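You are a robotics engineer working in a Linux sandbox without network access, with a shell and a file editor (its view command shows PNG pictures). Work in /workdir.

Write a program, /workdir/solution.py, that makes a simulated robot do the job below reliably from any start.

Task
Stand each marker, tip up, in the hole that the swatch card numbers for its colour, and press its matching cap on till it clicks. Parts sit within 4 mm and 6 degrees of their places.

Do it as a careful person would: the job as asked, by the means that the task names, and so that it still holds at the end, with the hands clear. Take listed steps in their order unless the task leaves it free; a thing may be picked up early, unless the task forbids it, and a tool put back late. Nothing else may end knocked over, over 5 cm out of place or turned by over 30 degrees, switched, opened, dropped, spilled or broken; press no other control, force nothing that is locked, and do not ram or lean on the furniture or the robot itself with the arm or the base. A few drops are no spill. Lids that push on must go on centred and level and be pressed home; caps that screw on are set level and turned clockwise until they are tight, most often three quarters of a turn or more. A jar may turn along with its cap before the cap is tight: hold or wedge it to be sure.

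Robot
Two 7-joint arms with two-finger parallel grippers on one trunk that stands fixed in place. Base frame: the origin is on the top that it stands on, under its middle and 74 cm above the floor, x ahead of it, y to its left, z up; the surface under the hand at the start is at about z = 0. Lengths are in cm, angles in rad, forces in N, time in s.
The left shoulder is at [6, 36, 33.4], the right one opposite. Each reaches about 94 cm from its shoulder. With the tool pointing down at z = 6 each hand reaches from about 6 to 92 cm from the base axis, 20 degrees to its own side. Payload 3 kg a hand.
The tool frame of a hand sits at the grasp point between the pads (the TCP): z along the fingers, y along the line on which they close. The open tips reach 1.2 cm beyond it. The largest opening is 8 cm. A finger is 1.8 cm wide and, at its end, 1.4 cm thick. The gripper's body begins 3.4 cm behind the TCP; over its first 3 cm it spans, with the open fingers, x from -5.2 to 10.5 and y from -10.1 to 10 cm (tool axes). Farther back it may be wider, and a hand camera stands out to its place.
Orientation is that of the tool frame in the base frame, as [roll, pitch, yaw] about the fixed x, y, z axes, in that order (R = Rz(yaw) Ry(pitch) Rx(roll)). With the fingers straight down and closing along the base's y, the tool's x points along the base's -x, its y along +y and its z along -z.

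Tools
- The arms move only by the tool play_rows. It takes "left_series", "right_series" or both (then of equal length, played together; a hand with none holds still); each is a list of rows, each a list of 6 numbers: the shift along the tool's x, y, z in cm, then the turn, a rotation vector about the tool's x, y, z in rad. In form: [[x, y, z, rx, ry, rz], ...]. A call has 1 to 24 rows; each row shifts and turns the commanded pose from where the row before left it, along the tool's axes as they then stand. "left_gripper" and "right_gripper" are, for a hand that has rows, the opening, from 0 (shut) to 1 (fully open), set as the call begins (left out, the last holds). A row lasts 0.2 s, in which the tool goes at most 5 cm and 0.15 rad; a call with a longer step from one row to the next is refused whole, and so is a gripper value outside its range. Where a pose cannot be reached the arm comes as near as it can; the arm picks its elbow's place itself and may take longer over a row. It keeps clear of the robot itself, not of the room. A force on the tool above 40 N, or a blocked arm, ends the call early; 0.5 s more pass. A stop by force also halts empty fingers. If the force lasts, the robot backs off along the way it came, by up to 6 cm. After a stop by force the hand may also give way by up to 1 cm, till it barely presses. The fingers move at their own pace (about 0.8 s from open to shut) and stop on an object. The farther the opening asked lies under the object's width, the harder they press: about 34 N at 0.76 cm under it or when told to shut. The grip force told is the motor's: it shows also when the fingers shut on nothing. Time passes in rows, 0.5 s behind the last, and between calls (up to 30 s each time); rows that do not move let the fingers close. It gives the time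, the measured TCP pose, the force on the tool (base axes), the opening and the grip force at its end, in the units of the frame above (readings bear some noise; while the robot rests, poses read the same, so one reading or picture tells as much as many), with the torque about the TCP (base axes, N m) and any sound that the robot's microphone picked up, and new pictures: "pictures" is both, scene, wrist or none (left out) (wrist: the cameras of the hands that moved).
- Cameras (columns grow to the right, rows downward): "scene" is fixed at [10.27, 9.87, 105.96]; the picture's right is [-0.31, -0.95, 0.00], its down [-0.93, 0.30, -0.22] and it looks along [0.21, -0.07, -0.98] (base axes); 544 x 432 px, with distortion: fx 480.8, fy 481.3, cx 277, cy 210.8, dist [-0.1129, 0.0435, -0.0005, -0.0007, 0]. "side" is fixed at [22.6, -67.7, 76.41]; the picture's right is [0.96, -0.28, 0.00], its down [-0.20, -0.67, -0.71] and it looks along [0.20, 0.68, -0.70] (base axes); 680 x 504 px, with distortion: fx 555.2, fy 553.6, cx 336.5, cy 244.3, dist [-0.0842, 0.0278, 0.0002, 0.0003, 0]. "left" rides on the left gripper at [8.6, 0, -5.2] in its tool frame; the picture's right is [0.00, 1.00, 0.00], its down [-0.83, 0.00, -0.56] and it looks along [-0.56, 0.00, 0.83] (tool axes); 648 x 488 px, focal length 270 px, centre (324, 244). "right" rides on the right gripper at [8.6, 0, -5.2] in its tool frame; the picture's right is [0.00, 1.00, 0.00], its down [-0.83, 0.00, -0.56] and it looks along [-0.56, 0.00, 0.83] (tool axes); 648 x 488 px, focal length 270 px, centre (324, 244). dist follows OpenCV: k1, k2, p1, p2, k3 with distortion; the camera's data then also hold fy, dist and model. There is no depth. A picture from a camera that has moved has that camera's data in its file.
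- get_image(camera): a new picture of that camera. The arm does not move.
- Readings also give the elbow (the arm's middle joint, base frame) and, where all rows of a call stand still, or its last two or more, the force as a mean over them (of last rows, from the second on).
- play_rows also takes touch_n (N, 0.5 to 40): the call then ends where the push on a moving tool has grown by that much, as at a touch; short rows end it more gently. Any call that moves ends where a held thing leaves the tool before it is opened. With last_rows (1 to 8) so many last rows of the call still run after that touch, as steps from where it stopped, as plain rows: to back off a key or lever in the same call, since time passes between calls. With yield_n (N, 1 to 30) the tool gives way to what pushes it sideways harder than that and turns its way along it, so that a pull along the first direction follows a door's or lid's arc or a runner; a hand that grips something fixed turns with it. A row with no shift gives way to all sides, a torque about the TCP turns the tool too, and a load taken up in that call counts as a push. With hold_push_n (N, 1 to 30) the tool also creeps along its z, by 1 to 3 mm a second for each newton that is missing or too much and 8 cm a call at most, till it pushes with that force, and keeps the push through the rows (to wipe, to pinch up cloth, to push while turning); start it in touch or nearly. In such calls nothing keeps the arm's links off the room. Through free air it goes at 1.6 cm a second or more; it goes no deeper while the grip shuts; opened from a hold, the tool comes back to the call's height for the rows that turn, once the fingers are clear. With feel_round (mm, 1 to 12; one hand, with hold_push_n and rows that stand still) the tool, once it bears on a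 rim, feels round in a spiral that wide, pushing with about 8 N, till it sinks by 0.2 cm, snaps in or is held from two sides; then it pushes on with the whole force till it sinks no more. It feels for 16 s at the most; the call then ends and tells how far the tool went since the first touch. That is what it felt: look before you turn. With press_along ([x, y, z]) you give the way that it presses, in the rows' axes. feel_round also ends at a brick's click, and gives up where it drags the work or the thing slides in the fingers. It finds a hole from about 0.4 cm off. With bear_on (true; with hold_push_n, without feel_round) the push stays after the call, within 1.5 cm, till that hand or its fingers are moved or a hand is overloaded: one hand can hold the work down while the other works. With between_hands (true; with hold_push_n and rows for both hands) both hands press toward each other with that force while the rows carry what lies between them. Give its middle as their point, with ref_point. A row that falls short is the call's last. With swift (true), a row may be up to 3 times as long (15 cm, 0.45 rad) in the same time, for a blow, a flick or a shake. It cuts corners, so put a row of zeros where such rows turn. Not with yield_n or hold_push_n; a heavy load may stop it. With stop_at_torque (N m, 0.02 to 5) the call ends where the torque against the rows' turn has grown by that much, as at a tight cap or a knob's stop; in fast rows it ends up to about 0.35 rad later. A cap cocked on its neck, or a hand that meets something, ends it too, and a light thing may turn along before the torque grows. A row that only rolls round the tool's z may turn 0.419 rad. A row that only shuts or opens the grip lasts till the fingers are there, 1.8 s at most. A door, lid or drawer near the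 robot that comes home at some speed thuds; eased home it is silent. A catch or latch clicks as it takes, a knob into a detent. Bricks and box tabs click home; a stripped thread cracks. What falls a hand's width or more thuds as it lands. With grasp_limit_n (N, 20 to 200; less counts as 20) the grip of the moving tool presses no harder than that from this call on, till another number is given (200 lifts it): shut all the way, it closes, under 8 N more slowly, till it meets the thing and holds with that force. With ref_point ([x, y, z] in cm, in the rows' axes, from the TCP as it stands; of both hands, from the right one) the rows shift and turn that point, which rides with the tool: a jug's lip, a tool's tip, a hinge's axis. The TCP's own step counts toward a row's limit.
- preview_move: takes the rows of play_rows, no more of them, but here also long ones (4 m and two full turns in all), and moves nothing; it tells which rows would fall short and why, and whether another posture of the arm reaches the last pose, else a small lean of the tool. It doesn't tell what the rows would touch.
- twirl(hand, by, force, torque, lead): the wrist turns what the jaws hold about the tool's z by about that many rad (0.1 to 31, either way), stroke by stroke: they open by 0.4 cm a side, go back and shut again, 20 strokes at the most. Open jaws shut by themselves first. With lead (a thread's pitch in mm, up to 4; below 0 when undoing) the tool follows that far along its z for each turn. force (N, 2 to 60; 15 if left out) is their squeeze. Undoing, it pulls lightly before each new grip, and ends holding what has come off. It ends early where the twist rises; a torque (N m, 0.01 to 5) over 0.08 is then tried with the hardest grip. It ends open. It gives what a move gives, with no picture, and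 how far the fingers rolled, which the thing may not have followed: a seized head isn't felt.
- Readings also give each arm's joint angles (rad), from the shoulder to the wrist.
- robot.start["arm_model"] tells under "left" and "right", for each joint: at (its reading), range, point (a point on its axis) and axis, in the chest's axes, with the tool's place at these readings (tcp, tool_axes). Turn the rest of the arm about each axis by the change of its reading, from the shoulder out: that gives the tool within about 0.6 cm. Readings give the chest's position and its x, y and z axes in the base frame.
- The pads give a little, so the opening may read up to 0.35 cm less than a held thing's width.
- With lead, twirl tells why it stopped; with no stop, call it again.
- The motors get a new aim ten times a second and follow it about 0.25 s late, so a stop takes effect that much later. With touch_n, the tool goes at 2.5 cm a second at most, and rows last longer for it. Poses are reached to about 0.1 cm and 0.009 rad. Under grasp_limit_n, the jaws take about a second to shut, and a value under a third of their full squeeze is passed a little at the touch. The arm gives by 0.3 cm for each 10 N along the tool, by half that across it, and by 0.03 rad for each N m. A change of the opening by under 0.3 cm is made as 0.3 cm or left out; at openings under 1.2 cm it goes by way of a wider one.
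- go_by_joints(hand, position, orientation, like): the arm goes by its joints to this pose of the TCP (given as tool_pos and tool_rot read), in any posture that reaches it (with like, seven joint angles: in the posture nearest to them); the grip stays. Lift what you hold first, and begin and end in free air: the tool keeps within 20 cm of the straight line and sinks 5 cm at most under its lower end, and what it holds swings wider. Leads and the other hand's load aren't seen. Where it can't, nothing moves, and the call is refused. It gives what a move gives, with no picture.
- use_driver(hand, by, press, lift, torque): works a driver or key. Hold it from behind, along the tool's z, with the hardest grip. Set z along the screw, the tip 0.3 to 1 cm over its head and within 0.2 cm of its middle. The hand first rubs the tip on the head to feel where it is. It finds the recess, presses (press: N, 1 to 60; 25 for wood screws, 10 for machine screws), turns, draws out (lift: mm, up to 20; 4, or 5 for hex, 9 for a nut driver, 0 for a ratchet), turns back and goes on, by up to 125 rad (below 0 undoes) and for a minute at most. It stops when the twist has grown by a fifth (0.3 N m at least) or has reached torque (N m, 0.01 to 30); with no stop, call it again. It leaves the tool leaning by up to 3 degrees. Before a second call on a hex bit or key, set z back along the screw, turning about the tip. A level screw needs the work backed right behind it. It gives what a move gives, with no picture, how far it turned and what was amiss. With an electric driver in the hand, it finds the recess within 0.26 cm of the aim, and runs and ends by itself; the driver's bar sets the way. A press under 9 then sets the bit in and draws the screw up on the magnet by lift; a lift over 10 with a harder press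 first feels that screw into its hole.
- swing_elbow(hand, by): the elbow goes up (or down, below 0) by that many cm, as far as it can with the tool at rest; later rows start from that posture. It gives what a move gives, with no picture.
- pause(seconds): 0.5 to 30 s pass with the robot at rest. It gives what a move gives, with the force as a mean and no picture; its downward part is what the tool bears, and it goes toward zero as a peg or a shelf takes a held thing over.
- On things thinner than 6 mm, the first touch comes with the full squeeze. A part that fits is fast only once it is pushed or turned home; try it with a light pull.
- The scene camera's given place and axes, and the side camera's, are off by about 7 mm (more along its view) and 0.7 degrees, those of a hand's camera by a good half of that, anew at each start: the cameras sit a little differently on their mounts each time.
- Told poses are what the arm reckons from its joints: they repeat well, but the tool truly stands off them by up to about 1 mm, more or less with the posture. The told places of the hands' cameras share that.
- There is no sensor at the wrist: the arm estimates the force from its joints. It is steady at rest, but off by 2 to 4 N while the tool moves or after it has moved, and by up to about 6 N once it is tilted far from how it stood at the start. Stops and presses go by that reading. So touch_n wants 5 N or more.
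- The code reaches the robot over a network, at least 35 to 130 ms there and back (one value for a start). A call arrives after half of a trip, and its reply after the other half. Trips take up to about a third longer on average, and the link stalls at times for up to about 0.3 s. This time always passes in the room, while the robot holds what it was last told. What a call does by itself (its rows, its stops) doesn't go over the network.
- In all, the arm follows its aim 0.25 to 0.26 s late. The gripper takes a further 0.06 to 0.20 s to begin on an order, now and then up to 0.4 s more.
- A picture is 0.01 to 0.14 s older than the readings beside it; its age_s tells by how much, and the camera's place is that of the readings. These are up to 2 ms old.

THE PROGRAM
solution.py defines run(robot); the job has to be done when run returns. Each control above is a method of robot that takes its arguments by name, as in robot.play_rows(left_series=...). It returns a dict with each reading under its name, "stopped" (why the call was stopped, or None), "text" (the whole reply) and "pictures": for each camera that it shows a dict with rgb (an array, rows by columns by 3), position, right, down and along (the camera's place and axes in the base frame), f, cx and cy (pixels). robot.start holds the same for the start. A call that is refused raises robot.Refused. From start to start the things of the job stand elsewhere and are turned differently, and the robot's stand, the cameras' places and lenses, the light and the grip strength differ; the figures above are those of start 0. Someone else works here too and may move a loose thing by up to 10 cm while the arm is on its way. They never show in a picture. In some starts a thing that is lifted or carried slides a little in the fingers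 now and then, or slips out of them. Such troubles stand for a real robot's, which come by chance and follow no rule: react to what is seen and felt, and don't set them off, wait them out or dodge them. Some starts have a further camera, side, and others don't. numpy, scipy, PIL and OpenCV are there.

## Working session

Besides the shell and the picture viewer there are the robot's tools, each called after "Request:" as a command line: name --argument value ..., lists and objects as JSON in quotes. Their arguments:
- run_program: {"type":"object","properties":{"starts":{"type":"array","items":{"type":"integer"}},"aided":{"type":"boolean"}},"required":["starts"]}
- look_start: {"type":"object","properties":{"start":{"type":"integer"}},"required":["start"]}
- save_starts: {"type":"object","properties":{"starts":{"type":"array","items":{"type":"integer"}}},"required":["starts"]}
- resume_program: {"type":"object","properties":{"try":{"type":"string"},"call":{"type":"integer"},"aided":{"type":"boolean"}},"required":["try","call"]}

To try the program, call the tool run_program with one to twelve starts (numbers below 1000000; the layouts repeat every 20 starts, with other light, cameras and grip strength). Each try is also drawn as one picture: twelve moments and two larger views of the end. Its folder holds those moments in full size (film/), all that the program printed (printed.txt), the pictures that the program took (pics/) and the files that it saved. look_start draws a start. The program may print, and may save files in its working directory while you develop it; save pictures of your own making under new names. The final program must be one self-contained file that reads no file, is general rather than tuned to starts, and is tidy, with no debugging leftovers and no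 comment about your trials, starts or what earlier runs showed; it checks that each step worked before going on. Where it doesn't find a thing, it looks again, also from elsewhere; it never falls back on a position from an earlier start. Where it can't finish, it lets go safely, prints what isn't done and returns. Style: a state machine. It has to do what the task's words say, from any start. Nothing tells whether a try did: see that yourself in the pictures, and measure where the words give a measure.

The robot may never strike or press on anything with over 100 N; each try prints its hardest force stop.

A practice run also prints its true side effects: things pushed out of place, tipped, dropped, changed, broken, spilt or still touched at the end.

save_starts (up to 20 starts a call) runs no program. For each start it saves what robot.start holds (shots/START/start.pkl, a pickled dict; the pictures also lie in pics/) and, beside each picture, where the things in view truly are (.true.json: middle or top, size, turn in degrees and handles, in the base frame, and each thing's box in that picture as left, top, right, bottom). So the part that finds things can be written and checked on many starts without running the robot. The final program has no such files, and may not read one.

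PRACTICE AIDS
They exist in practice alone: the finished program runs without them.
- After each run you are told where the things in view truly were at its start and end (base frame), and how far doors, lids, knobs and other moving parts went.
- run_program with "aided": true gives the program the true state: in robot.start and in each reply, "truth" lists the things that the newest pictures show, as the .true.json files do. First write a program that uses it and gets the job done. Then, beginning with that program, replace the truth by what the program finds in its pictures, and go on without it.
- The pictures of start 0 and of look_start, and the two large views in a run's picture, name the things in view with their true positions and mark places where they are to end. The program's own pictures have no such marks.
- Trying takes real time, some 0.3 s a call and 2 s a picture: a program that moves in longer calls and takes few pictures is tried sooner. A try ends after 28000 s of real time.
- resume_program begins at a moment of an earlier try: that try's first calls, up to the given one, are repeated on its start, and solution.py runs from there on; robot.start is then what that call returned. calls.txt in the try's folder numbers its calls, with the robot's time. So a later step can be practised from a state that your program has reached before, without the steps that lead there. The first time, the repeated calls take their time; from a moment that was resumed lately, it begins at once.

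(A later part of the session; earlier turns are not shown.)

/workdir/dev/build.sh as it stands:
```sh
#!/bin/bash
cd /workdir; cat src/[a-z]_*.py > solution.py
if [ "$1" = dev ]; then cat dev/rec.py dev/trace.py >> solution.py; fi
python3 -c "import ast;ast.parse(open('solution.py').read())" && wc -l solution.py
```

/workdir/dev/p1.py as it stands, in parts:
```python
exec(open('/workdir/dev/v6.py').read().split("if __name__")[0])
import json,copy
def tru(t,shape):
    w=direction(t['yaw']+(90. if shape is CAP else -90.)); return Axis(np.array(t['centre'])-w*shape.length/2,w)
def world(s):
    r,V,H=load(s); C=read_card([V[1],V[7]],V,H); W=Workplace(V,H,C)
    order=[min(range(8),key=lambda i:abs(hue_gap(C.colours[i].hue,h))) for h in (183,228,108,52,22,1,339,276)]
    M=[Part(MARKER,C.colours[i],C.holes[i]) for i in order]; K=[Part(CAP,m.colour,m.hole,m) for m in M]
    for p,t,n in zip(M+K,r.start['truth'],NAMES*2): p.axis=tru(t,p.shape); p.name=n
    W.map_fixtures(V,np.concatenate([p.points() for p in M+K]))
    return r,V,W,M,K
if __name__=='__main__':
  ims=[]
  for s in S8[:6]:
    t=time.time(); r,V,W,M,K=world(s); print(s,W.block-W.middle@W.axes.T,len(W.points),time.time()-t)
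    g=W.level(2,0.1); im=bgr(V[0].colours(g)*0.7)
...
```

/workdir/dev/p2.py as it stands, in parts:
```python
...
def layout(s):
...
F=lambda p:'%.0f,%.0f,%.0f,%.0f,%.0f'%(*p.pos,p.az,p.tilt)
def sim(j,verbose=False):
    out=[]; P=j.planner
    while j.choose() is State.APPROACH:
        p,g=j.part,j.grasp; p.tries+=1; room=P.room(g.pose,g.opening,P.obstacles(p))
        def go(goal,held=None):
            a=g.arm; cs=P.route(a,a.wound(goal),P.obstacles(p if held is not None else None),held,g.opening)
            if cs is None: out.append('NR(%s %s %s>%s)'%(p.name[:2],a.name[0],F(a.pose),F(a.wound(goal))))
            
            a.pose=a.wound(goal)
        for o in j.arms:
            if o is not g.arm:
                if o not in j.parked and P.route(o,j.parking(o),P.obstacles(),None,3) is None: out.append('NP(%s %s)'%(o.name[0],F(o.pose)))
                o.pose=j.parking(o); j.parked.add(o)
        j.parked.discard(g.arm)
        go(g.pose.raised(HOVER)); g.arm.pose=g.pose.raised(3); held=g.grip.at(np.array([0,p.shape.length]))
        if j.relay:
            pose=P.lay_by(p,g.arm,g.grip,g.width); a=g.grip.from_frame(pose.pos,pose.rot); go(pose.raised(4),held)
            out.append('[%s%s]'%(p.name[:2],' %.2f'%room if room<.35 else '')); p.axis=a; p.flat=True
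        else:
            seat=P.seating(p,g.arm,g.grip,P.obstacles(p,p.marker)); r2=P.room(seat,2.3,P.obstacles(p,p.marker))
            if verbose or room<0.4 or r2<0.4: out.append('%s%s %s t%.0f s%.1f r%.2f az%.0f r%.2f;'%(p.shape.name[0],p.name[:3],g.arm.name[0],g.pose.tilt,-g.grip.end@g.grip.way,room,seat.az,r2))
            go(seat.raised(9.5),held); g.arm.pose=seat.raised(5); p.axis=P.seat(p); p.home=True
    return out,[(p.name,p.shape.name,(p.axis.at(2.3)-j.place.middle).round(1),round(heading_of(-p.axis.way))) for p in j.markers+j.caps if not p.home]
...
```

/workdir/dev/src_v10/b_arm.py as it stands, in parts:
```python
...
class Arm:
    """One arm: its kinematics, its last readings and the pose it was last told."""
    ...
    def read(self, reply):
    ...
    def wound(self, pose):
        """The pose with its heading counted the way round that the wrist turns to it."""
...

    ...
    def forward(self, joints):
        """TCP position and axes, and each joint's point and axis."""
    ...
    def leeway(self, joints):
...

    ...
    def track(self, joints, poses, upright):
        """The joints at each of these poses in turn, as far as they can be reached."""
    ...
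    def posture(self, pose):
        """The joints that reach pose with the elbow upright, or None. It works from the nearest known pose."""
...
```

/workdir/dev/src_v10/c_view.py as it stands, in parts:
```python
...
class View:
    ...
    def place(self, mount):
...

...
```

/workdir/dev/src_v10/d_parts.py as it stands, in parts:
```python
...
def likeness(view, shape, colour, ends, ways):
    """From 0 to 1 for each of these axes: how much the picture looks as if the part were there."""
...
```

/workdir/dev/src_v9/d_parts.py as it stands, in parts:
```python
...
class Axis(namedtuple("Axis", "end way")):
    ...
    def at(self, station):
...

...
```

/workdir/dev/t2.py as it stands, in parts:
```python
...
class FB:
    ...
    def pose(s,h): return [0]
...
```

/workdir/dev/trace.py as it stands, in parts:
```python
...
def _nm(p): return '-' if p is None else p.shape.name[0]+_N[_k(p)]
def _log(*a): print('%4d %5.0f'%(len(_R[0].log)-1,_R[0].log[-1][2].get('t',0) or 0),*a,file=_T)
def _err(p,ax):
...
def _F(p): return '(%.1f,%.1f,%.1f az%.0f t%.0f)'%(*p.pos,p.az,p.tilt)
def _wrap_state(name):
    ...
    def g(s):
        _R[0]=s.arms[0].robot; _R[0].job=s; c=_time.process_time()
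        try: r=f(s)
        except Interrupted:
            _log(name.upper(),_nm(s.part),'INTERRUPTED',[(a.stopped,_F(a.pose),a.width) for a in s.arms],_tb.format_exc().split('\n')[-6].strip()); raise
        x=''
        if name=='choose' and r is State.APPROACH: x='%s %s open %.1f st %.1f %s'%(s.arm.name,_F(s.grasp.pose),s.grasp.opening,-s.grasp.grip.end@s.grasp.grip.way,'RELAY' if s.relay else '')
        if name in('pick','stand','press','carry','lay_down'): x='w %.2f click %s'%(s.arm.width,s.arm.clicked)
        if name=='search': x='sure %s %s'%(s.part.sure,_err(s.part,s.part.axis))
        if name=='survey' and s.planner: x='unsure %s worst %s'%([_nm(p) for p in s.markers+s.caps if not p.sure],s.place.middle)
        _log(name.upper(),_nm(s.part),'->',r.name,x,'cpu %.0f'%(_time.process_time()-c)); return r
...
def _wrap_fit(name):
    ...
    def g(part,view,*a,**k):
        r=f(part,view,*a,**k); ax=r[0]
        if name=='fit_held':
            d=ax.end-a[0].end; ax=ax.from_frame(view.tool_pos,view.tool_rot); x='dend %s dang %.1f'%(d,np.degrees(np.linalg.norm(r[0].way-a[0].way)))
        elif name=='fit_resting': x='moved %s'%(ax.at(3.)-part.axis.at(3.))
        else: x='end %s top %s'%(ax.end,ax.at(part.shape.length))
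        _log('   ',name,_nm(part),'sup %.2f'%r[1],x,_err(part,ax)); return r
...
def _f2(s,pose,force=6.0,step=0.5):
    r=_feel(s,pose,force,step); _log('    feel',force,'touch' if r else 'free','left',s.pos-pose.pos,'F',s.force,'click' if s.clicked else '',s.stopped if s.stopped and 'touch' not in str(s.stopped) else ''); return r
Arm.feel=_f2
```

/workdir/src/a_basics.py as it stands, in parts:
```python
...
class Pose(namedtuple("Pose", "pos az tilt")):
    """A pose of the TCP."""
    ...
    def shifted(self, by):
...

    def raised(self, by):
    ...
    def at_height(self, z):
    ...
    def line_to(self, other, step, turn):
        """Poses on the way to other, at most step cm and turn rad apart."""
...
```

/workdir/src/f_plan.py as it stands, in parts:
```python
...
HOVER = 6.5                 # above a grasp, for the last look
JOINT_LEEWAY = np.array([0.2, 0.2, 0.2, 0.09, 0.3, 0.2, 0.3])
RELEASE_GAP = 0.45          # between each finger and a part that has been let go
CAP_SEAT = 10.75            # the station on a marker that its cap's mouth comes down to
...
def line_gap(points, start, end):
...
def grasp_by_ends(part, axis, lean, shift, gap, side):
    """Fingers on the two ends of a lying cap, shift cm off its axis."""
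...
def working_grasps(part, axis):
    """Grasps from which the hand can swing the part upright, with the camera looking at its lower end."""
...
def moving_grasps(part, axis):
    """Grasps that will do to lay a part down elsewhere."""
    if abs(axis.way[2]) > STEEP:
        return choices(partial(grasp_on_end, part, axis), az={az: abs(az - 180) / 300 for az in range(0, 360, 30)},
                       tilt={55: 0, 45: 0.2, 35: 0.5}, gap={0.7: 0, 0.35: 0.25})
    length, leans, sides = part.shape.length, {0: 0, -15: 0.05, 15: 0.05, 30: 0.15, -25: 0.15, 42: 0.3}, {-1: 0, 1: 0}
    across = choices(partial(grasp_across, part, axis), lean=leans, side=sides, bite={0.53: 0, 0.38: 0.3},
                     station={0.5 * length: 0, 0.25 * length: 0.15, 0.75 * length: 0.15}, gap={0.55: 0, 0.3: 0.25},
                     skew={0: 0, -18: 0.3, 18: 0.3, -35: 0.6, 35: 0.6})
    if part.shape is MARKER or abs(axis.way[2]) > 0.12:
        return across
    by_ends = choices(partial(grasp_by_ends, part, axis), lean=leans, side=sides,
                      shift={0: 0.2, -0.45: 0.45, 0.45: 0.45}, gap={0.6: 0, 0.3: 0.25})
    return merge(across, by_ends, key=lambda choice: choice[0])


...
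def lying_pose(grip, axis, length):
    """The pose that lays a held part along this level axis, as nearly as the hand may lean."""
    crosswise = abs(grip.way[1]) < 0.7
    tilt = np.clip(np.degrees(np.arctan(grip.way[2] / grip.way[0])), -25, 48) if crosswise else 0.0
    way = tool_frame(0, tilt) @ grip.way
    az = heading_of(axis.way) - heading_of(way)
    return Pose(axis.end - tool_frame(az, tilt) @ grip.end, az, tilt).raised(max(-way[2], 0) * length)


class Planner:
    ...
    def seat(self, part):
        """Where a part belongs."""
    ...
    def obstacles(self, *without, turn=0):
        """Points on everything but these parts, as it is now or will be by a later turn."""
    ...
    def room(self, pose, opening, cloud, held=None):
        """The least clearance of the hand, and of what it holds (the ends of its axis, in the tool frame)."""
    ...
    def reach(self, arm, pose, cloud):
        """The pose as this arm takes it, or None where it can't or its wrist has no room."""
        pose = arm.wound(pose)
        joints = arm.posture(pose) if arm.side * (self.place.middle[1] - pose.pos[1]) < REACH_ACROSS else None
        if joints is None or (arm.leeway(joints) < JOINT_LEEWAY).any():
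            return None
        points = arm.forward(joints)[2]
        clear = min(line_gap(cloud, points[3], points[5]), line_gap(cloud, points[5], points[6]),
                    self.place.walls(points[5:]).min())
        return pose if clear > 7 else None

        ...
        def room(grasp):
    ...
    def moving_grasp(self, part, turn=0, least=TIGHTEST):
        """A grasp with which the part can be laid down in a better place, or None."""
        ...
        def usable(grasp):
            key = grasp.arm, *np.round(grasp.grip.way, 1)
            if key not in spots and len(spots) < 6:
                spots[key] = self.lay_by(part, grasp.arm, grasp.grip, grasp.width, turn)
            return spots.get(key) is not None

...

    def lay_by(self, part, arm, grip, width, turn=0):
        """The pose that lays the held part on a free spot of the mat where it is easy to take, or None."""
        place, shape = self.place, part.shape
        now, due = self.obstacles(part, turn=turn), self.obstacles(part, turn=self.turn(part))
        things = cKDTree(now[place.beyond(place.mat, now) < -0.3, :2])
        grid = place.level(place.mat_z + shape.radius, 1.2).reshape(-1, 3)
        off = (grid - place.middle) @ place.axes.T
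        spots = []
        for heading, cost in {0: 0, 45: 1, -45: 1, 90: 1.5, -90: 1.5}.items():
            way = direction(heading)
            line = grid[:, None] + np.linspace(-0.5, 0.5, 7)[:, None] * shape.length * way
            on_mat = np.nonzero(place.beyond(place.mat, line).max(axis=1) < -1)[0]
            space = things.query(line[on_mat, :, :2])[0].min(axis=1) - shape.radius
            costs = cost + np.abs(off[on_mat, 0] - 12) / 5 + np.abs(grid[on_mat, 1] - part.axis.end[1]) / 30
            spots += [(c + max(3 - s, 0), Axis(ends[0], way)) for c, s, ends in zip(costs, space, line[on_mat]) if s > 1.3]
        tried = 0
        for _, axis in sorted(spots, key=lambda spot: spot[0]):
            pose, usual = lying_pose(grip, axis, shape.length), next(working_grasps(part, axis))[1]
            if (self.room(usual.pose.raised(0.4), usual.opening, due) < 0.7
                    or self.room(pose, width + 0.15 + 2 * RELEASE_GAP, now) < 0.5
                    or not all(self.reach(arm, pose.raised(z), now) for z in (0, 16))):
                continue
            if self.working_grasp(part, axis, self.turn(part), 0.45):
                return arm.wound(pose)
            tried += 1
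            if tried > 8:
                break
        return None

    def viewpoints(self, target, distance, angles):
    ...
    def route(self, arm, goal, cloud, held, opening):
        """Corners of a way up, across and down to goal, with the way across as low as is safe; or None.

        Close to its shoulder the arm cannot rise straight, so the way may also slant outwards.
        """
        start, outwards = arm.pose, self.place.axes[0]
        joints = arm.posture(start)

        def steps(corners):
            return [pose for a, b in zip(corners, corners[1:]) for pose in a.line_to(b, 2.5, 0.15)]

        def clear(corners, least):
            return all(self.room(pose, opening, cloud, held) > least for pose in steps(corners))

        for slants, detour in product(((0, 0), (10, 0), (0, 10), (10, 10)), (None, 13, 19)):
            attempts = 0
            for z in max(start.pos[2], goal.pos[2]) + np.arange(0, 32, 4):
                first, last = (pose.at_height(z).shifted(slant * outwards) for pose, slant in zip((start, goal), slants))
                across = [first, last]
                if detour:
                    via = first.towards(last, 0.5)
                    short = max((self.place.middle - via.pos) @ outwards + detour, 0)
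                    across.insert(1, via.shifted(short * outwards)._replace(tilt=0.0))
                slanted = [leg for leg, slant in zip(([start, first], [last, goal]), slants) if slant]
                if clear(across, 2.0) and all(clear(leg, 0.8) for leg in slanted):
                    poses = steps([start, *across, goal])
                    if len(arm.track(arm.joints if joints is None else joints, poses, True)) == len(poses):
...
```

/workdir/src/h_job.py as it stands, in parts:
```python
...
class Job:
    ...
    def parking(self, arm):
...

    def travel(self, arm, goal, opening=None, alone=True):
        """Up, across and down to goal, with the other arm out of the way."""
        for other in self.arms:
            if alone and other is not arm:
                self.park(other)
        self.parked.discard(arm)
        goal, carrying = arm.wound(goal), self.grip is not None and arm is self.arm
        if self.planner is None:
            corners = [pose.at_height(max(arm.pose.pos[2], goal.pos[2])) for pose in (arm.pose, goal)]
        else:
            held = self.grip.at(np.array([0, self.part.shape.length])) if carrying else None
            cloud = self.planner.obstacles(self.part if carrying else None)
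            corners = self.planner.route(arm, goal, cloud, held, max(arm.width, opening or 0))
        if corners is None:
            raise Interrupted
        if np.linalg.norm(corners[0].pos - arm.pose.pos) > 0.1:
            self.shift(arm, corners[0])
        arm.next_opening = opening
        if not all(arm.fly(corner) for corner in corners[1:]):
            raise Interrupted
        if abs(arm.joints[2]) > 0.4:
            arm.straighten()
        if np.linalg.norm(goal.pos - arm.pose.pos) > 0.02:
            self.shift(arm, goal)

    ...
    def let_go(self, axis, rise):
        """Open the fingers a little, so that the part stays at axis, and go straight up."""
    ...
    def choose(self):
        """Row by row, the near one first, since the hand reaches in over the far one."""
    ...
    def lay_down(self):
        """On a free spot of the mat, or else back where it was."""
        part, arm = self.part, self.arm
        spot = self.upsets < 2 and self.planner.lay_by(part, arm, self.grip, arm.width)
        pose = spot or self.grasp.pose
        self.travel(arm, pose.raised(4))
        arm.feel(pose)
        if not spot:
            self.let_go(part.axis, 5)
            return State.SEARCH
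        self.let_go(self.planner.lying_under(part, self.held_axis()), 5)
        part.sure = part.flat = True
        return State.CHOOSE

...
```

View /workdir/shots/19/pics/000_side.png

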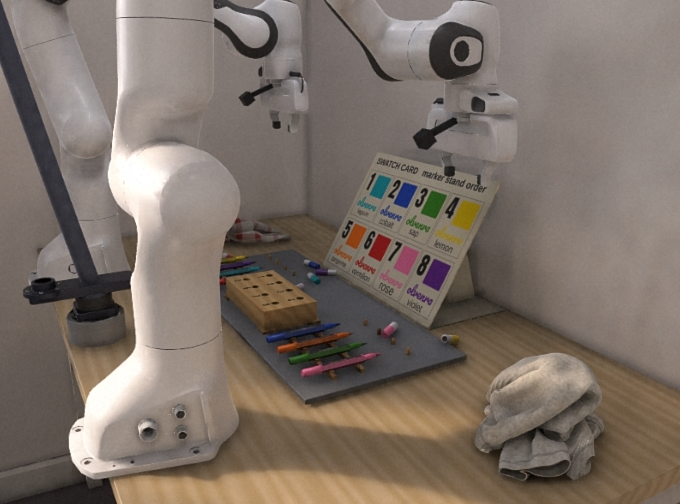

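```bash
cd /workdir && export OMP_NUM_THREADS=1; cat > dev/p4.py <<'EOF'
__name__='x'; exec(open('/workdir/dev/p2.py').read())
j=layout(19); P=j.planner; p=j.caps[2]
for q in j.markers+j.caps:
    if q is not p: q.axis=P.seat(q); q.home=True
print(j.place.mat,j.place.middle,p.axis,[a.elbow_limit for a in j.arms])
cloud=P.obstacles(p); near=cloud[np.linalg.norm(cloud-p.axis.end,axis=1)<9]; print(len(near), near.min(0), near.max(0))
n=0; import collections; C=collections.Counter()
for kind,G in (('move',moving_grasps(p,p.axis)),('work',working_grasps(p,p.axis))):
  for cost,g in G:
    r=P.room(g.pose,g.opening,cloud)
    if r>0.12:
        a=j.arms[0]; w=a.wound(g.pose); q=[a.posture(w.raised(z)) for z in (0,HOVER)]
        why='noik' if any(x is None for x in q) else 'leeway%s'%np.nonzero((a.leeway(q[0])<JOINT_LEEWAY)|(a.leeway(q[1])<JOINT_LEEWAY))[0] if any((a.leeway(x)<JOINT_LEEWAY).any() for x in q) else 'ok' if P.reach(a,g.pose,cloud) and P.reach(a,g.pose.raised(HOVER),cloud) else 'clear'
        C[kind,round(w.az),round(w.tilt),why]=max(C[kind,round(w.az),round(w.tilt),why],round(r,2))
for k,v in sorted(C.items()): print(k,v)
EOF
python3 dev/p4.py
```

```text
[[ 22.95 -39.28]
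 [ 52.45  28.47]] [32.2  -5.52  5.31] Axis(end=array([31.77, 31.45,  0.7 ]), way=array([-0.95, -0.33,  0.  ])) [np.float64(46.468856004114116), np.float64(57.28114399588587)]
157 [23.45 22.83  1.01] [40.24 28.48  1.91]
('move', -71, -15, 'noik') 0.57
('move', -71, 0, 'noik') 0.48
('move', -71, 15, 'noik') 0.3
('move', -71, 42, 'noik') 0.21
('move', 19, 15, 'leeway[3 4]') 0.13
('move', 19, 15, 'noik') 0.13
('move', 19, 30, 'noik') 0.13
('move', 19, 42, 'noik') 0.13
('move', 54, 15, 'noik') 0.19
('move', 54, 30, 'noik') 0.2
('move', 109, -25, 'noik') 0.12
('move', 109, -15, 'noik') 0.3
('move', 109, 0, 'noik') 0.48
('move', 109, 15, 'noik') 0.57
('move', 109, 30, 'leeway[3]') 0.59
('move', 199, -25, 'noik') 0.13
('move', 199, -15, 'noik') 0.13
('move', 234, -25, 'noik') 0.19
('move', 234, -15, 'noik') 0.19
```

```bash
cd /workdir && export OMP_NUM_THREADS=1; cat > dev/p4.py <<'EOF'
__name__='x'; exec(open('/workdir/dev/p2.py').read())
j=layout(19); P=j.planner; p=j.caps[2]
for q in j.markers+j.caps:
    if q is not p: q.axis=P.seat(q); q.home=True
cloud=P.obstacles(p); a=j.arms[0]; print(a.joint_range)
for lean in (22,26,30,33,36,39,42):
  for shift in (0,0.45):
    g=grasp_by_ends(p,p.axis,lean,shift,0.4,-1); w=a.wound(g.pose); q=[a.posture(w.raised(z)) for z in (0,3,HOVER,10)]
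    print(lean,shift,round(w.az),'room %.2f'%P.room(g.pose,g.opening,cloud),[None if x is None else round(a.leeway(x)[3],3) for x in q], q[0])
EOF
python3 dev/p4.py
```

```text
[[-2.86  2.86]
 [-1.73  1.73]
 [-2.86  2.86]
 [ 0.1   3.04]
 [-2.86  2.86]
 [-0.58  3.12]
 [-3.65  2.08]]
22 0 109 room 0.18 [np.float64(0.131), np.float64(0.068), None, None] [ 0.21  0.22  0.    2.91 -1.    0.39 -0.03]
22 0.45 109 room 0.59 [np.float64(0.126), np.float64(0.061), None, None] [ 0.19  0.22  0.    2.91 -1.03  0.39 -0.02]
26 0 109 room 0.20 [np.float64(0.149), np.float64(0.097), None, None] [ 0.27  0.23  0.    2.89 -0.92  0.47 -0.05]
26 0.45 109 room 0.59 [np.float64(0.144), np.float64(0.09), None, None] [ 0.26  0.23  0.    2.89 -0.94  0.47 -0.04]
30 0 109 room 0.22 [np.float64(0.178), np.float64(0.129), np.float64(0.089), np.float64(0.07)] [ 0.32  0.25  0.    2.86 -0.87  0.55 -0.06]
30 0.45 109 room 0.59 [np.float64(0.171), np.float64(0.121), np.float64(0.08), np.float64(0.06)] [ 0.31  0.24  0.    2.87 -0.89  0.54 -0.05]
33 0 109 room 0.22 [np.float64(0.2), np.float64(0.154), np.float64(0.117), np.float64(0.098)] [ 0.36  0.26  0.    2.84 -0.83  0.6  -0.06]
33 0.45 109 room 0.34 [np.float64(0.193), np.float64(0.146), np.float64(0.107), np.float64(0.088)] [ 0.34  0.26  0.    2.84 -0.85  0.6  -0.05]
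36 0 109 room 0.06 [np.float64(0.224), np.float64(0.181), np.float64(0.145), np.float64(0.126)] [ 0.39  0.28  0.    2.81 -0.8   0.66 -0.06]
36 0.45 109 room 0.05 [np.float64(0.216), np.float64(0.172), np.float64(0.135), np.float64(0.116)] [ 0.38  0.28  0.    2.82 -0.82  0.66 -0.06]
39 0 109 room 0.00 [np.float64(0.249), np.float64(0.208), np.float64(0.173), np.float64(0.154)] [ 0.42  0.3   0.    2.79 -0.77  0.72 -0.06]
39 0.45 109 room 0.00 [np.float64(0.241), np.float64(0.199), np.float64(0.163), np.float64(0.144)] [ 0.41  0.3   0.    2.8  -0.79  0.71 -0.06]
42 0 109 room 0.00 [np.float64(0.277), np.float64(0.237), np.float64(0.202), np.float64(0.182)] [ 0.45  0.32  0.    2.76 -0.74  0.78 -0.06]
42 0.45 109 room 0.00 [np.float64(0.269), np.float64(0.227), np.float64(0.192), np.float64(0.172)] [ 0.44  0.32  0.    2.77 -0.76  0.77 -0.06]
```

```bash
cd /workdir && export OMP_NUM_THREADS=1; python3 - <<'EOF'
p='src/f_plan.py'; s=open(p).read()
s=s.replace('''    length, leans, sides = part.shape.length, {0: 0, -15: 0.05, 15: 0.05, 30: 0.15, -25: 0.15, 42: 0.3}, {-1: 0, 1: 0}
''','''    length, sides = part.shape.length, {-1: 0, 1: 0}
    leans = {0: 0, -15: 0.05, 15: 0.05, 25: 0.12, -25: 0.15, 32: 0.18, 42: 0.3}
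''')
s=s.replace("JOINT_LEEWAY = np.array([0.2, 0.2, 0.2, 0.09,","JOINT_LEEWAY = np.array([0.2, 0.2, 0.2, 0.08,")
open(p,'w').write(s)
p='dev/trace.py'; s=open(p).read()
s=s.replace("        except Interrupted:\n","        except (Interrupted,_R[0].Refused):\n")
s=s.replace("if name in('pick','stand','press','carry','lay_down'): x='w %.2f click %s'%(s.arm.width,s.arm.clicked)","if name in('pick','stand','press','carry','lay_down','tamp'): x='w %.2f %s'%(s.arm.width,'click' if s.part.clicked else '')")
s=s.replace("if name=='search': x='sure %s %s'%(s.part.sure,_err(s.part,s.part.axis))","if name=='search': x='sure %s flat %s at %s %s'%(s.part.sure,s.part.flat,s.part.axis and s.part.axis.at(s.part.shape.length/2),_err(s.part,s.part.axis))")
s=s.replace("'click' if s.clicked else '',s.stopped if s.stopped and 'touch' not in str(s.stopped) else ''","'click' if s.clicked and force>6 else '',s.stopped if s.stopped and 'as much as was asked' not in str(s.stopped) else ''")
s=s.replace("elif name=='fit_resting': x='moved %s'%(ax.at(3.)-part.axis.at(3.))","elif name=='fit_resting': x='moved %s like %.2f'%(ax.at(3.)-part.axis.at(3.),likeness(view,part.shape,part.colour,*ax)[0])")
s=s.replace("_R[0].log[-1][2].get('t',0) or 0)","next((l[2]['t'] for l in _R[0].log[::-1] if l[2].get('t') is not None),0))")
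s+='''
_play=Arm.play
def _p2(s,poses,**o):
    r=_play(s,poses,**o)
    if not r and 'touch_n' not in o: _log('    PLAY FAILED',s.name,s.stopped,_F(poses[-1]),'at',_F(s.pose),'F',s.force,'w',s.width)
    return r
Arm.play=_p2
'''
open(p,'w').write(s)
EOF
python3 dev/p2.py 19 14; dev/build.sh dev
```

```text
19 20s mred l t33 s10.7 r0.39 az0 r3.00; mora r t33 s10.7 r0.39 az360 r1.46; [or] [pi] mblu r t33 s10.7 r0.39 az360 r3.00; mtea l t33 s10.7 r0.39 az0 r1.46; [te] [bl] [ye] LEFT [('green', 'cap', array([-2.6, 36.2, -4.6]), 19)]
14 13s mred l t33 s10.7 r0.39 az0 r3.00; mora r t33 s10.7 r0.39 az360 r1.46; [pi] [re] mblu r t33 s10.7 r0.39 az360 r3.00; mtea l t33 s10.7 r0.39 az0 r1.46; [ye] [te] [bl] [gr]  []
1994 solution.py
```

```bash
cd /workdir && export OMP_NUM_THREADS=1; cat > dev/p4.py <<'EOF'
__name__='x'; exec(open('/workdir/dev/p2.py').read())
j=layout(19); P=j.planner; p=j.caps[2]
for q in j.markers+j.caps:
    if q is not p: q.axis=P.seat(q); q.home=True
cloud=P.obstacles(p); a=j.arms[0]
for lean in (25,32):
  for shift in (0,0.45):
    g=grasp_by_ends(p,p.axis,lean,shift,0.6,-1); w=a.wound(g.pose); q=[a.posture(w.raised(z)) for z in (0,3,HOVER,10)]
    print(lean,shift,round(w.az),'room %.2f'%P.room(g.pose,g.opening,cloud),[None if x is None else round(a.leeway(x)[3],3) for x in q], [bool(P.reach(a,g.pose.raised(z),cloud)) for z in (0,HOVER)], P.lay_by(p,a,g.grip,g.width))
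    if q[0] is not None:
        pts=a.forward(q[0])[2]; print(pts[3:],line_gap(cloud,pts[3],pts[5]),line_gap(cloud,pts[5],pts[6]))
print(P.moving_grasp(p))
EOF
python3 dev/p4.py
```

```text
25 0 109 room 0.20 [np.float64(0.147), np.float64(0.09), None, None] [True, False] Pose(pos=array([44.99,  2.89,  2.64]), az=0.0, tilt=0.0)
[[20.71 32.15 62.3 ]
 [29.5  29.84 24.09]
 [29.5  29.84 24.09]
 [30.98 26.7  10.68]] 22.594298783948336 8.934018388296343
25 0.45 109 room 0.53 [np.float64(0.141), np.float64(0.082), None, None] [True, False] Pose(pos=array([45.4 ,  2.89,  2.45]), az=0.0, tilt=0.0)
[[20.71 32.42 62.33]
 [29.4  30.28 24.09]
 [29.4  30.28 24.09]
 [30.83 27.12 10.68]] 22.684228071163233 8.98020764940471
32 0 109 room 0.22 [np.float64(0.193), np.float64(0.146), np.float64(0.108), np.float64(0.089)] [True, True] Pose(pos=array([45.1 ,  2.89,  2.61]), az=0.0, tilt=0.0)
[[21.02 30.56 61.88]
 [30.26 27.21 23.85]
 [30.26 27.21 23.85]
 [31.32 25.69 10.12]] 22.008762110776665 8.365952713637771
32 0.45 109 room 0.45 [np.float64(0.186), np.float64(0.137), np.float64(0.098), np.float64(0.079)] [True, True] None
[[21.03 30.81 61.92]
 [30.16 27.65 23.85]
 [30.16 27.65 23.85]
 [31.18 26.11 10.12]] 22.046195546593232 8.358473674006685
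None
```

```bash
cd /workdir && export OMP_NUM_THREADS=1; python3 - <<'EOF'
p='src/f_plan.py'; s=open(p).read()
s=s.replace('''    crosswise = abs(grip.way[1]) < 0.7
    tilt = np.clip(np.degrees(np.arctan(grip.way[2] / grip.way[0])), -25, 48) if crosswise else 0.0
''','''    middle, by_ends = grip.at(length / 2), abs(grip.way[1]) > 0.7
    slope = -middle[0] / middle[2] if by_ends else grip.way[2] / grip.way[0]
    tilt = np.clip(np.degrees(np.arctan(slope)), -25, 30 if by_ends else 48)
''')
open(p,'w').write(s)
EOF
(python3 dev/p2.py 1 3 6 7 11 12 > dev/o1.txt 2>&1 &); python3 dev/p2.py 19 14 13 18 9 | sed 's/m[a-z]* [lr] t33 s10.7[^;]*; //g'; sleep 15; sed 's/m[a-z]* [lr] t33 s10.7[^;]*; //g' dev/o1.txt; dev/build.sh dev
```

```text
19 12s [or] [pi] [te] [bl] [ye] [gr]  []
14 14s [pi] [re] [ye] [te] [bl] [gr]  []
13 13s [bl] [vi] [pi] [or] [ye] [gr]  []
18 22s [bl] [vi] [or] [re] [ye] [te] [gr]  []
9 13s [te] [vi] [or] [re] [bl] [gr]  []
1 20s [vi 0.19] [pi] [re] [gr] [ye] [te] [bl]  []
3 11s [or 0.19] [pi] [vi] [te]  []
6 20s NR(ye r 41,-24,6,354,15>37,10,7,180,15) [ye 0.17] [pi] [vi] [or] [gr] [bl]  []
7 9s [te 0.23] [re] [gr] [ye]  []
11 16s [pi 0.23] cora l t25 s3.3 r0.37 az0 r1.83; [te] [bl] [gr] [ye]  []
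1995 solution.py
```

```bash
cd /workdir && export OMP_NUM_THREADS=1; python3 - <<'EOF'
p='src/f_plan.py'; s=open(p).read()
s=s.replace("spots[key] = self.lay_by(part, grasp.arm, grasp.grip, grasp.width, turn)","spots[key] = next(self.lay_bys(part, grasp.arm, grasp.grip, grasp.width, turn), None)")
s=s.replace('''    def lay_by(self, part, arm, grip, width, turn=0):
        """The pose that lays the held part on a free spot of the mat where it is easy to take, or None."""''','''    def lay_bys(self, part, arm, grip, width, turn=0):
        """Poses that lay the held part on a free spot of the mat where it is easy to take, the best first."""''')
s=s.replace('''                return arm.wound(pose)
            tried += 1
            if tried > 8:
                break
        return None
''','''                yield arm.wound(pose)
            tried += 1
            if tried > 8:
                return
''')
open(p,'w').write(s)
p='src/h_job.py'; s=open(p).read()
s=s.replace('''    def travel(self, arm, goal, opening=None, alone=True):
''','''    def route(self, arm, goal, opening=None):
        """The corners of a free way to goal for the hand and what it holds, or None."""
        if self.planner is None:
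            return [pose.at_height(max(arm.pose.pos[2], goal.pos[2])) for pose in (arm.pose, goal)]
        carrying = self.grip is not None and arm is self.arm
        held = self.grip.at(np.array([0, self.part.shape.length])) if carrying else None
        cloud = self.planner.obstacles(self.part if carrying else None)
        return self.planner.route(arm, goal, cloud, held, max(arm.width, opening or 0))

    def travel(self, arm, goal, opening=None, alone=True):
''')
s=s.replace('''        goal, carrying = arm.wound(goal), self.grip is not None and arm is self.arm
        if self.planner is None:
            corners = [pose.at_height(max(arm.pose.pos[2], goal.pos[2])) for pose in (arm.pose, goal)]
        else:
            held = self.grip.at(np.array([0, self.part.shape.length])) if carrying else None
            cloud = self.planner.obstacles(self.part if carrying else None)
            corners = self.planner.route(arm, goal, cloud, held, max(arm.width, opening or 0))
''','''        goal = arm.wound(goal)
        corners = self.route(arm, goal, opening)
''')
s=s.replace('''        spot = self.upsets < 2 and self.planner.lay_by(part, arm, self.grip, arm.width)
''','''        spots = self.planner.lay_bys(part, arm, self.grip, arm.width) if self.upsets < 3 else ()
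        spot = next((pose for pose in spots if self.route(arm, pose.raised(4))), None)
''')
s=s.replace('''        if not spot:
            self.let_go(part.axis, 5)
''','''        if not spot:
            part.failures.append((self.grasp, 3.0))
            self.let_go(part.axis, 5)
''')
open(p,'w').write(s)
p='dev/p2.py'; s=open(p).read()
s=s.replace("pose=P.lay_by(p,g.arm,g.grip,g.width);","pose=next((q for q in P.lay_bys(p,g.arm,g.grip,g.width) if P.route(g.arm,q.raised(4),P.obstacles(p),held,g.width)),None) or next(P.lay_bys(p,g.arm,g.grip,g.width));")
open(p,'w').write(s)
EOF
python3 dev/p2.py 6 | sed 's/m[a-z]* [lr] t33 s10.7[^;]*; //g'; dev/build.sh dev
```

```text
6 41s NR(ye r 41,-24,6,354,15>37,10,7,180,15) [ye 0.17] [pi] [vi] [or] [gr] [bl]  []
2000 solution.py
```

```bash
cd /workdir && export OMP_NUM_THREADS=1; cat > dev/p4.py <<'EOF'
__name__='x'; exec(open('/workdir/dev/p2.py').read())
j=layout(6); P=j.planner; j.choose(); p,g=j.part,j.grasp; a=g.arm; print(p.name,F(g.pose),a.name)
a.pose=g.pose.raised(3); held=g.grip.at(np.array([0,4.6]))
for q in P.lay_bys(p,a,g.grip,g.width): print(F(q),bool(P.route(a,q.raised(4),P.obstacles(p),held,g.width)))
J=a.posture(a.pose); print(J)
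q=Pose(np.array([37,10,7.]),180,15)
for z in (8,12,16,24):
    ps=[x for A,B in ((a.pose,a.pose.at_height(z)),(a.pose.at_height(z),q.at_height(z)),(q.at_height(z),q)) for x in A.line_to(B,2.5,.15)]
    T=a.track(J,ps,True); print(z,len(T),len(ps),T[-1],F(ps[len(T)-1]),min(P.room(x,1.4,P.obstacles(p),held) for x in ps[4:-4]))
EOF
python3 dev/p4.py
```

```text
yellow 41,-24,3,354,15 right
37,10,3,180,15 False
36,-7,3,180,15 False
38,-9,3,135,15 False
38,-8,3,135,15 False
36,5,3,180,15 False
36,-11,3,180,15 False
36,-8,3,180,15 False
38,5,3,225,15 False
38,6,3,225,15 False
[ 0.56  0.26  0.    2.87  0.68 -0.26 -3.15]Traceback (most recent call last):
  File "/workdir/dev/p4.py", line 9, in <module>
    T=a.track(J,ps,True); print(z,len(T),len(ps),T[-1],F(ps[len(T)-1]),min(P.room(x,1.4,P.obstacles(p),held) for x in ps[4:-4]))
                                                 ~^^^^
IndexError: list index out of range
```

```bash
cd /workdir && export OMP_NUM_THREADS=1; cat > dev/p4.py <<'EOF'
__name__='x'; exec(open('/workdir/dev/p2.py').read())
j=layout(6); P=j.planner; j.choose(); p,g=j.part,j.grasp; a=g.arm; print(p.name,F(g.pose),a.name,a.elbow_limit,a.joint_range.T)
for z in np.arange(0,17,1.):
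    J=a.posture(g.pose.raised(z)); print(z,J, None if J is None else a.forward(J)[2][3])
EOF
python3 dev/p4.py
```

```text
yellow 41,-24,3,354,15 right 52.279277108294565 [[-2.86 -1.73 -2.86  0.1  -2.86 -0.58 -3.65]
 [ 2.86  1.73  2.86  3.04  2.86  3.12  2.08]]
0.0 [ 0.5   0.39  0.    2.86  0.44 -0.35 -2.97] [ 23.21 -26.48  59.47]
1.0 [ 0.52  0.35  0.    2.87  0.49 -0.32 -3.  ] [ 22.1  -26.83  60.3 ]
2.0 [ 0.54  0.31  0.    2.87  0.57 -0.29 -3.07] [ 20.92 -27.1   61.06]
3.0 [ 0.56  0.26  0.    2.87  0.68 -0.26 -3.15] [ 19.72 -27.34  61.75]
4.0 [ 0.12  0.2   0.    2.69 -1.73  0.06 -1.2 ] [ 20.3  -34.31  62.72]
5.0 [ 0.11  0.16  0.    2.73 -1.62  0.05 -1.31] [ 19.08 -34.59  63.3 ]
6.0 [ 0.11  0.11  0.    2.77 -1.48  0.06 -1.45] [ 17.63 -34.66  63.89]
7.0 [ 0.12  0.06  0.    2.81 -1.33  0.06 -1.59] [ 16.17 -34.76  64.41]
8.0 [ 0.13  0.02  0.    2.85 -1.19  0.06 -1.73] [ 14.68 -34.87  64.87]
9.0 [ 0.16 -0.04  0.    2.88 -1.    0.08 -1.88] [ 12.99 -34.87  65.29]
10.0 [ 0.19 -0.09  0.    2.91 -0.84  0.1  -2.02] [ 11.35 -34.97  65.6 ]
11.0 [ 0.22 -0.14  0.    2.94 -0.7   0.12 -2.13] [  9.73 -35.16  65.84]
12.0 [ 0.24 -0.18  0.    2.95 -0.6   0.16 -2.22] [  8.34 -35.42  65.97]
13.0 [ 0.26 -0.23  0.    2.96 -0.51  0.19 -2.29] [  6.93 -35.74  66.05]
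14.0 [ 0.28 -0.27  0.    2.96 -0.44  0.23 -2.34] [  5.58 -36.11  66.06]
15.0 [ 0.29 -0.31  0.    2.96 -0.39  0.27 -2.38] [  4.3  -36.5   66.02]
16.0 [ 0.3  -0.35  0.    2.96 -0.35  0.31 -2.41] [  3.08 -36.9   65.92]
```

```bash
cd /workdir && export OMP_NUM_THREADS=1; python3 - <<'EOF'
p='src/f_plan.py'; s=open(p).read()
s=s.replace('''        if joints is None or (arm.leeway(joints) < JOINT_LEEWAY).any():
''','''        if joints is None or (arm.leeway(joints) < JOINT_LEEWAY).any() or joints[5] < WRIST_BEND:
''')
s=s.replace('''RELEASE_GAP = 0.45 ''','''WRIST_BEND = 0.15           # rad; with less, two of the wrist's axes line up
RELEASE_GAP = 0.45 ''')
open(p,'w').write(s)
EOF
F='s/m[a-z]* [lr] t33 s10.7[^;]*; //g'; (timeout 560 python3 dev/p2.py 0 1 2 3 4 5 6 7 8 9 > dev/o1.txt 2>&1 &) ; timeout 560 python3 dev/p2.py 19 10 11 12 13 14 15 16 17 18 > dev/o2.txt 2>&1; sleep 15; sed "$F" dev/o1.txt dev/o2.txt; dev/build.sh dev
```

```text
0 12s cpin r t25 s3.7 r0.39 az360 r1.89; [re] [gr] [te] [ye]  []
1 24s [vi 0.19] [pi] [re] [gr] [ye] [te] [bl]  []
2 17s cora l t38 s3.3 r0.38 az0 r1.89; [re] [ye] [te] [bl] [gr]  []
3 10s [or 0.19] [pi] [vi] [te]  []
4 17s [re] [or] [te] [gr] NR(gr r 40,-46,36,250,0>35,21,9,270,38) [bl] NR(bl r 40,-46,36,250,0>35,21,9,270,38)  []
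5 10s [or] [pi] cgre l t38 s3.7 r0.35 az0 r1.96; [te] [ye]  []
6 18s [ye 0.25] [pi] [vi] [or] [gr] [bl]  []
7 10s [te 0.23] [re] [gr] [ye]  []
8 11s [re] [vi] [ye] NR(ye l 40,46,36,110,0>35,-22,9,90,38)  []
9 17s [te] [vi] [or] [re] [bl] [gr]  []
19 19s [or] [pi] [te] [bl] [ye] [gr]  []
10 11s [or] [vi] [re] cblu l t45 s3.3 r0.38 az0 r1.14; [ye]  []
11 15s [pi 0.12] cora l t25 s3.3 r0.37 az0 r1.83; [te] [bl] [gr] [ye]  []
12 14s [gr 0.27] [pi 0.25] [vi] [te] [ye]  []
13 13s [bl] [vi] [pi] [or] [ye] [gr]  []
14 18s [pi] [re] [ye] [te] [bl] [gr]  []
15 18s cora l t25 s2.8 r0.36 az0 r1.29; [pi] [vi] [ye] [bl]  []
16 4s [re] [or] cblu l t32 s3.3 r0.39 az0 r1.29;  []
17 16s cred l t25 s3.3 r0.38 az0 r1.83; [pi] [or] [bl] [te] [ye]  []
18 26s [bl] [vi] [or] [re] [ye] [te] [gr]  []
2001 solution.py
```

```bash
cd /workdir && export OMP_NUM_THREADS=1; cat > dev/p4.py <<'EOF'
__name__='x'; exec(open('/workdir/dev/p2.py').read())
j=layout(8); P=j.planner; sim(j); p=j.caps[3]; p.home=False; p.axis=None; a=j.arms[0]; a.pose=j.parking(a); print(j.place.middle)
q=Pose(np.array([35,-22,9.]),90,38); J=a.posture(a.pose); print(a.posture(q))
for z in (36,40,44):
    ps=[x for A,B in ((a.pose,a.pose.at_height(z)),(a.pose.at_height(z),q.at_height(z)),(q.at_height(z),q)) for x in A.line_to(B,2.5,.15)]
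    T=a.track(J,ps,True); print(z,len(T),len(ps),T[-1],F(ps[len(T)-1]),min(P.room(x,1.4,P.obstacles(p)) for x in ps[4:-4]))
EOF
python3 dev/p4.py
```

```text
[27.2  -0.52  5.31]
[ 1.18  1.06  0.    1.01 -0.24  1.69 -0.34]
36 28 40 [ 1.18  0.77  0.    0.83 -0.26  2.13 -0.45] 35,-20,36,91,37 3.0
40 28 43 [ 1.16  0.64  0.    0.94 -0.26  2.12 -0.46] 35,-17,40,91,35 3.0
44 29 46 [ 1.14  0.53  0.    1.03 -0.25  2.13 -0.47] 36,-15,44,92,34 3.0
```

```bash
cd /workdir && export OMP_NUM_THREADS=1; python3 - <<'EOF'
p='src/f_plan.py'; s=open(p).read()
s=s.replace('''        Close to its shoulder the arm cannot rise straight, so the way may also slant outwards.
''','''        The arm cannot rise straight close to its shoulder, nor high at full stretch, so the way may also slant.
''')
s=s.replace('''        for slants, detour in product(((0, 0), (10, 0), (0, 10), (10, 10)), (None, 13, 19)):
            attempts = 0
            for z in max(start.pos[2], goal.pos[2]) + np.arange(0, 32, 4):
                first, last = (pose.at_height(z).shifted(slant * outwards) for pose, slant in zip((start, goal), slants))
''','''        for slants, detour, dip in product(((0, 0), (10, 0), (0, 10), (10, 10)), (None, 13, 19), (0, 16)):
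            attempts = 0
            for z in max(start.pos[2], goal.pos[2]) + np.arange(-dip, 0 if dip else 32, 4):
                first, last = (pose.at_height(max(z, pose.pos[2])).shifted(slant * outwards)
                               for pose, slant in zip((start, goal), slants))
''')
open(p,'w').write(s)
EOF
F='s/m[a-z]* [lr] t33 s10.7[^;]*; //g'; python3 dev/p2.py 4 8 | sed "$F"; dev/build.sh dev
```

```text
4 14s [re] [or] [te] [gr] [bl]  []
8 10s [re] [vi] [ye]  []
2002 solution.py
```

Request:
run_program --starts '[20,39,26]' --aided true

```text
start 20: the program ran to its end; ended at 1006 s after 566 calls; force stops 0; side effects: none; picture: runs/010_start20/film.png
truly, at the start (base frame, cm): broad marker middle [31.6, 19.5, 2.5], turned 90.0 degrees; broad marker middle [31.6, -16.0, 2.5], turned 90.0 degrees; broad marker middle [31.6, -25.0, 2.5], turned 90.0 degrees; broad marker middle [31.6, 28.5, 2.5], turned 90.0 degrees; broad marker middle [31.6, -20.5, 2.5], turned 90.0 degrees; broad marker middle [31.6, 15.0, 2.5], turned 90.0 degrees; broad marker middle [31.6, -29.5, 2.5], turned 90.0 degrees; broad marker middle [31.6, 24.0, 2.5], turned 90.0 degrees; marker cap middle [46.7, -17.5, 1.8], turned -137.0 degrees; marker cap middle [47.3, 21.6, 1.8], turned -18.0 degrees; marker cap middle [43.4, -6.5, 1.8], turned -23.0 degrees; marker cap middle [47.4, -21.7, 1.8], turned -142.0 degrees; marker cap middle [42.4, 23.1, 1.8], turned -170.0 degrees; marker cap middle [43.6, 13.2, 1.8], turned 52.0 degrees; marker cap middle [47.6, -27.9, 1.8], turned -85.0 degrees; marker cap middle [46.5, -30.9, 1.8], turned 71.0 degrees
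truly, at the end (base frame, cm): broad marker middle [34.7, 6.6, 8.9], turned -90.0 degrees; broad marker middle [34.7, 1.9, 8.9], turned -90.0 degrees; broad marker middle [34.7, -2.9, 8.9], turned -94.0 degrees; broad marker middle [34.6, -7.8, 8.9], turned -97.0 degrees; broad marker middle [29.6, 6.7, 8.9], turned -90.0 degrees; broad marker middle [29.6, 1.9, 8.9], turned -90.0 degrees; broad marker middle [29.7, -2.9, 8.9], turned -90.0 degrees; broad marker middle [29.7, -7.7, 8.9], turned -90.0 degrees; marker cap middle [34.7, 6.7, 14.8], turned 15.0 degrees; marker cap middle [34.7, 1.9, 14.8], turned 16.0 degrees; marker cap middle [34.7, -2.9, 14.8], turned 108.0 degrees; marker cap middle [34.6, -7.8, 14.8], turned 9.0 degrees; marker cap middle [29.6, 6.7, 14.8], turned 15.0 degrees; marker cap middle [29.6, 1.9, 14.8], turned 15.0 degrees; marker cap middle [29.7, -2.9, 14.8], turned 15.0 degrees; marker cap middle [29.7, -7.7, 14.8], turned 15.0 degrees
calls 567 wall 1839 cpu 78

start 39: the program ran to its end; ended at 1070 s after 603 calls; force stops 1, the hardest at 40 N; side effects: none; picture: runs/010_start39/film.png
truly, at the start (base frame, cm): broad marker middle [31.6, 14.5, 2.5], turned 90.0 degrees; broad marker middle [31.6, -21.0, 2.5], turned 90.0 degrees; broad marker middle [31.6, -30.0, 2.5], turned 90.0 degrees; broad marker middle [31.6, 23.5, 2.5], turned 90.0 degrees; broad marker middle [31.6, -25.5, 2.5], turned 90.0 degrees; broad marker middle [31.6, 10.0, 2.5], turned 90.0 degrees; broad marker middle [31.6, -34.5, 2.5], turned 90.0 degrees; broad marker middle [31.6, 19.0, 2.5], turned 90.0 degrees; marker cap middle [46.3, 4.4, 1.8], turned 176.0 degrees; marker cap middle [50.2, 13.1, 1.8], turned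 -167.0 degrees; marker cap middle [29.6, 30.7, 0.7], turned 109.0 degrees; marker cap middle [53.4, -33.8, 1.4], turned -68.0 degrees; marker cap middle [39.8, 0.2, 1.8], turned 119.0 degrees; marker cap middle [35.0, 27.2, 1.8], turned -172.0 degrees; marker cap middle [45.8, -26.2, 1.8], turned 123.0 degrees; marker cap middle [50.4, 6.6, 1.8], turned 57.0 degrees
truly, at the end (base frame, cm): broad marker middle [34.7, 1.7, 8.9], turned -90.0 degrees; broad marker middle [34.7, -3.2, 8.9], turned -90.0 degrees; broad marker middle [34.7, -7.9, 8.9], turned -90.0 degrees; broad marker middle [34.7, -12.7, 8.9], turned -64.0 degrees; broad marker middle [29.6, 1.8, 8.9], turned -90.0 degrees; broad marker middle [29.6, -3.1, 8.9], turned -90.0 degrees; broad marker middle [29.7, -7.9, 8.9], turned -56.0 degrees; broad marker middle [29.8, -12.7, 8.9], turned -103.0 degrees; marker cap middle [34.7, 1.7, 14.8], turned 16.0 degrees; marker cap middle [34.7, -3.1, 14.8], turned 15.0 degrees; marker cap middle [34.7, -7.9, 14.8], turned -135.0 degrees; marker cap middle [34.7, -12.7, 14.8], turned 78.0 degrees; marker cap middle [29.6, 1.8, 14.8], turned 15.0 degrees; marker cap middle [29.6, -3.1, 14.8], turned 16.0 degrees; marker cap middle [29.7, -7.9, 14.8], turned 15.0 degrees; marker cap middle [29.8, -12.7, 14.8], turned 15.0 degrees
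calls 604 wall 2029 cpu 88

start 26: the program ran to its end; ended at 995 s after 563 calls; force stops 0; side effects: none; picture: runs/010_start26/film.png
truly, at the start (base frame, cm): broad marker middle [26.6, 19.5, 2.5], turned 90.0 degrees; broad marker middle [26.6, -16.0, 2.5], turned 90.0 degrees; broad marker middle [26.6, -25.0, 2.5], turned 90.0 degrees; broad marker middle [26.6, 28.5, 2.5], turned 90.0 degrees; broad marker middle [26.6, -20.5, 2.5], turned 90.0 degrees; broad marker middle [26.6, 15.0, 2.5], turned 90.0 degrees; broad marker middle [26.6, -29.5, 2.5], turned 90.0 degrees; broad marker middle [26.6, 24.0, 2.5], turned 90.0 degrees; marker cap middle [44.9, -31.3, 1.8], turned 39.0 degrees; marker cap middle [45.7, 32.8, 1.8], turned 74.0 degrees; marker cap middle [37.7, -2.1, 1.8], turned 99.0 degrees; marker cap middle [39.6, -23.9, 1.8], turned 66.0 degrees; marker cap middle [35.9, 31.3, 1.8], turned 140.0 degrees; marker cap middle [44.7, 29.5, 1.8], turned 6.0 degrees; marker cap middle [41.7, 1.8, 1.8], turned 142.0 degrees; marker cap middle [44.7, -10.1, 1.8], turned -167.0 degrees
truly, at the end (base frame, cm): broad marker middle [29.7, 6.7, 8.9], turned -90.0 degrees; broad marker middle [29.7, 1.9, 8.9], turned -90.0 degrees; broad marker middle [29.7, -2.8, 8.9], turned -90.0 degrees; broad marker middle [29.6, -7.7, 8.9], turned -90.0 degrees; broad marker middle [24.8, 6.7, 8.9], turned -90.0 degrees; broad marker middle [24.8, 2.0, 8.9], turned -90.0 degrees; broad marker middle [24.7, -2.9, 8.9], turned -90.0 degrees; broad marker middle [24.7, -7.6, 8.9], turned -91.0 degrees; marker cap middle [29.7, 6.7, 14.8], turned 13.0 degrees; marker cap middle [29.6, 1.9, 14.8], turned 15.0 degrees; marker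 cap middle [29.7, -2.8, 14.8], turned 15.0 degrees; marker cap middle [29.6, -7.7, 14.8], turned -15.0 degrees; marker cap middle [24.8, 6.7, 14.8], turned 15.0 degrees; marker cap middle [24.8, 2.0, 14.8], turned 15.0 degrees; marker cap middle [24.7, -2.9, 14.8], turned -15.0 degrees; marker cap middle [24.7, -7.6, 14.8], turned 15.0 degrees
calls 564 wall 1867 cpu 78
```

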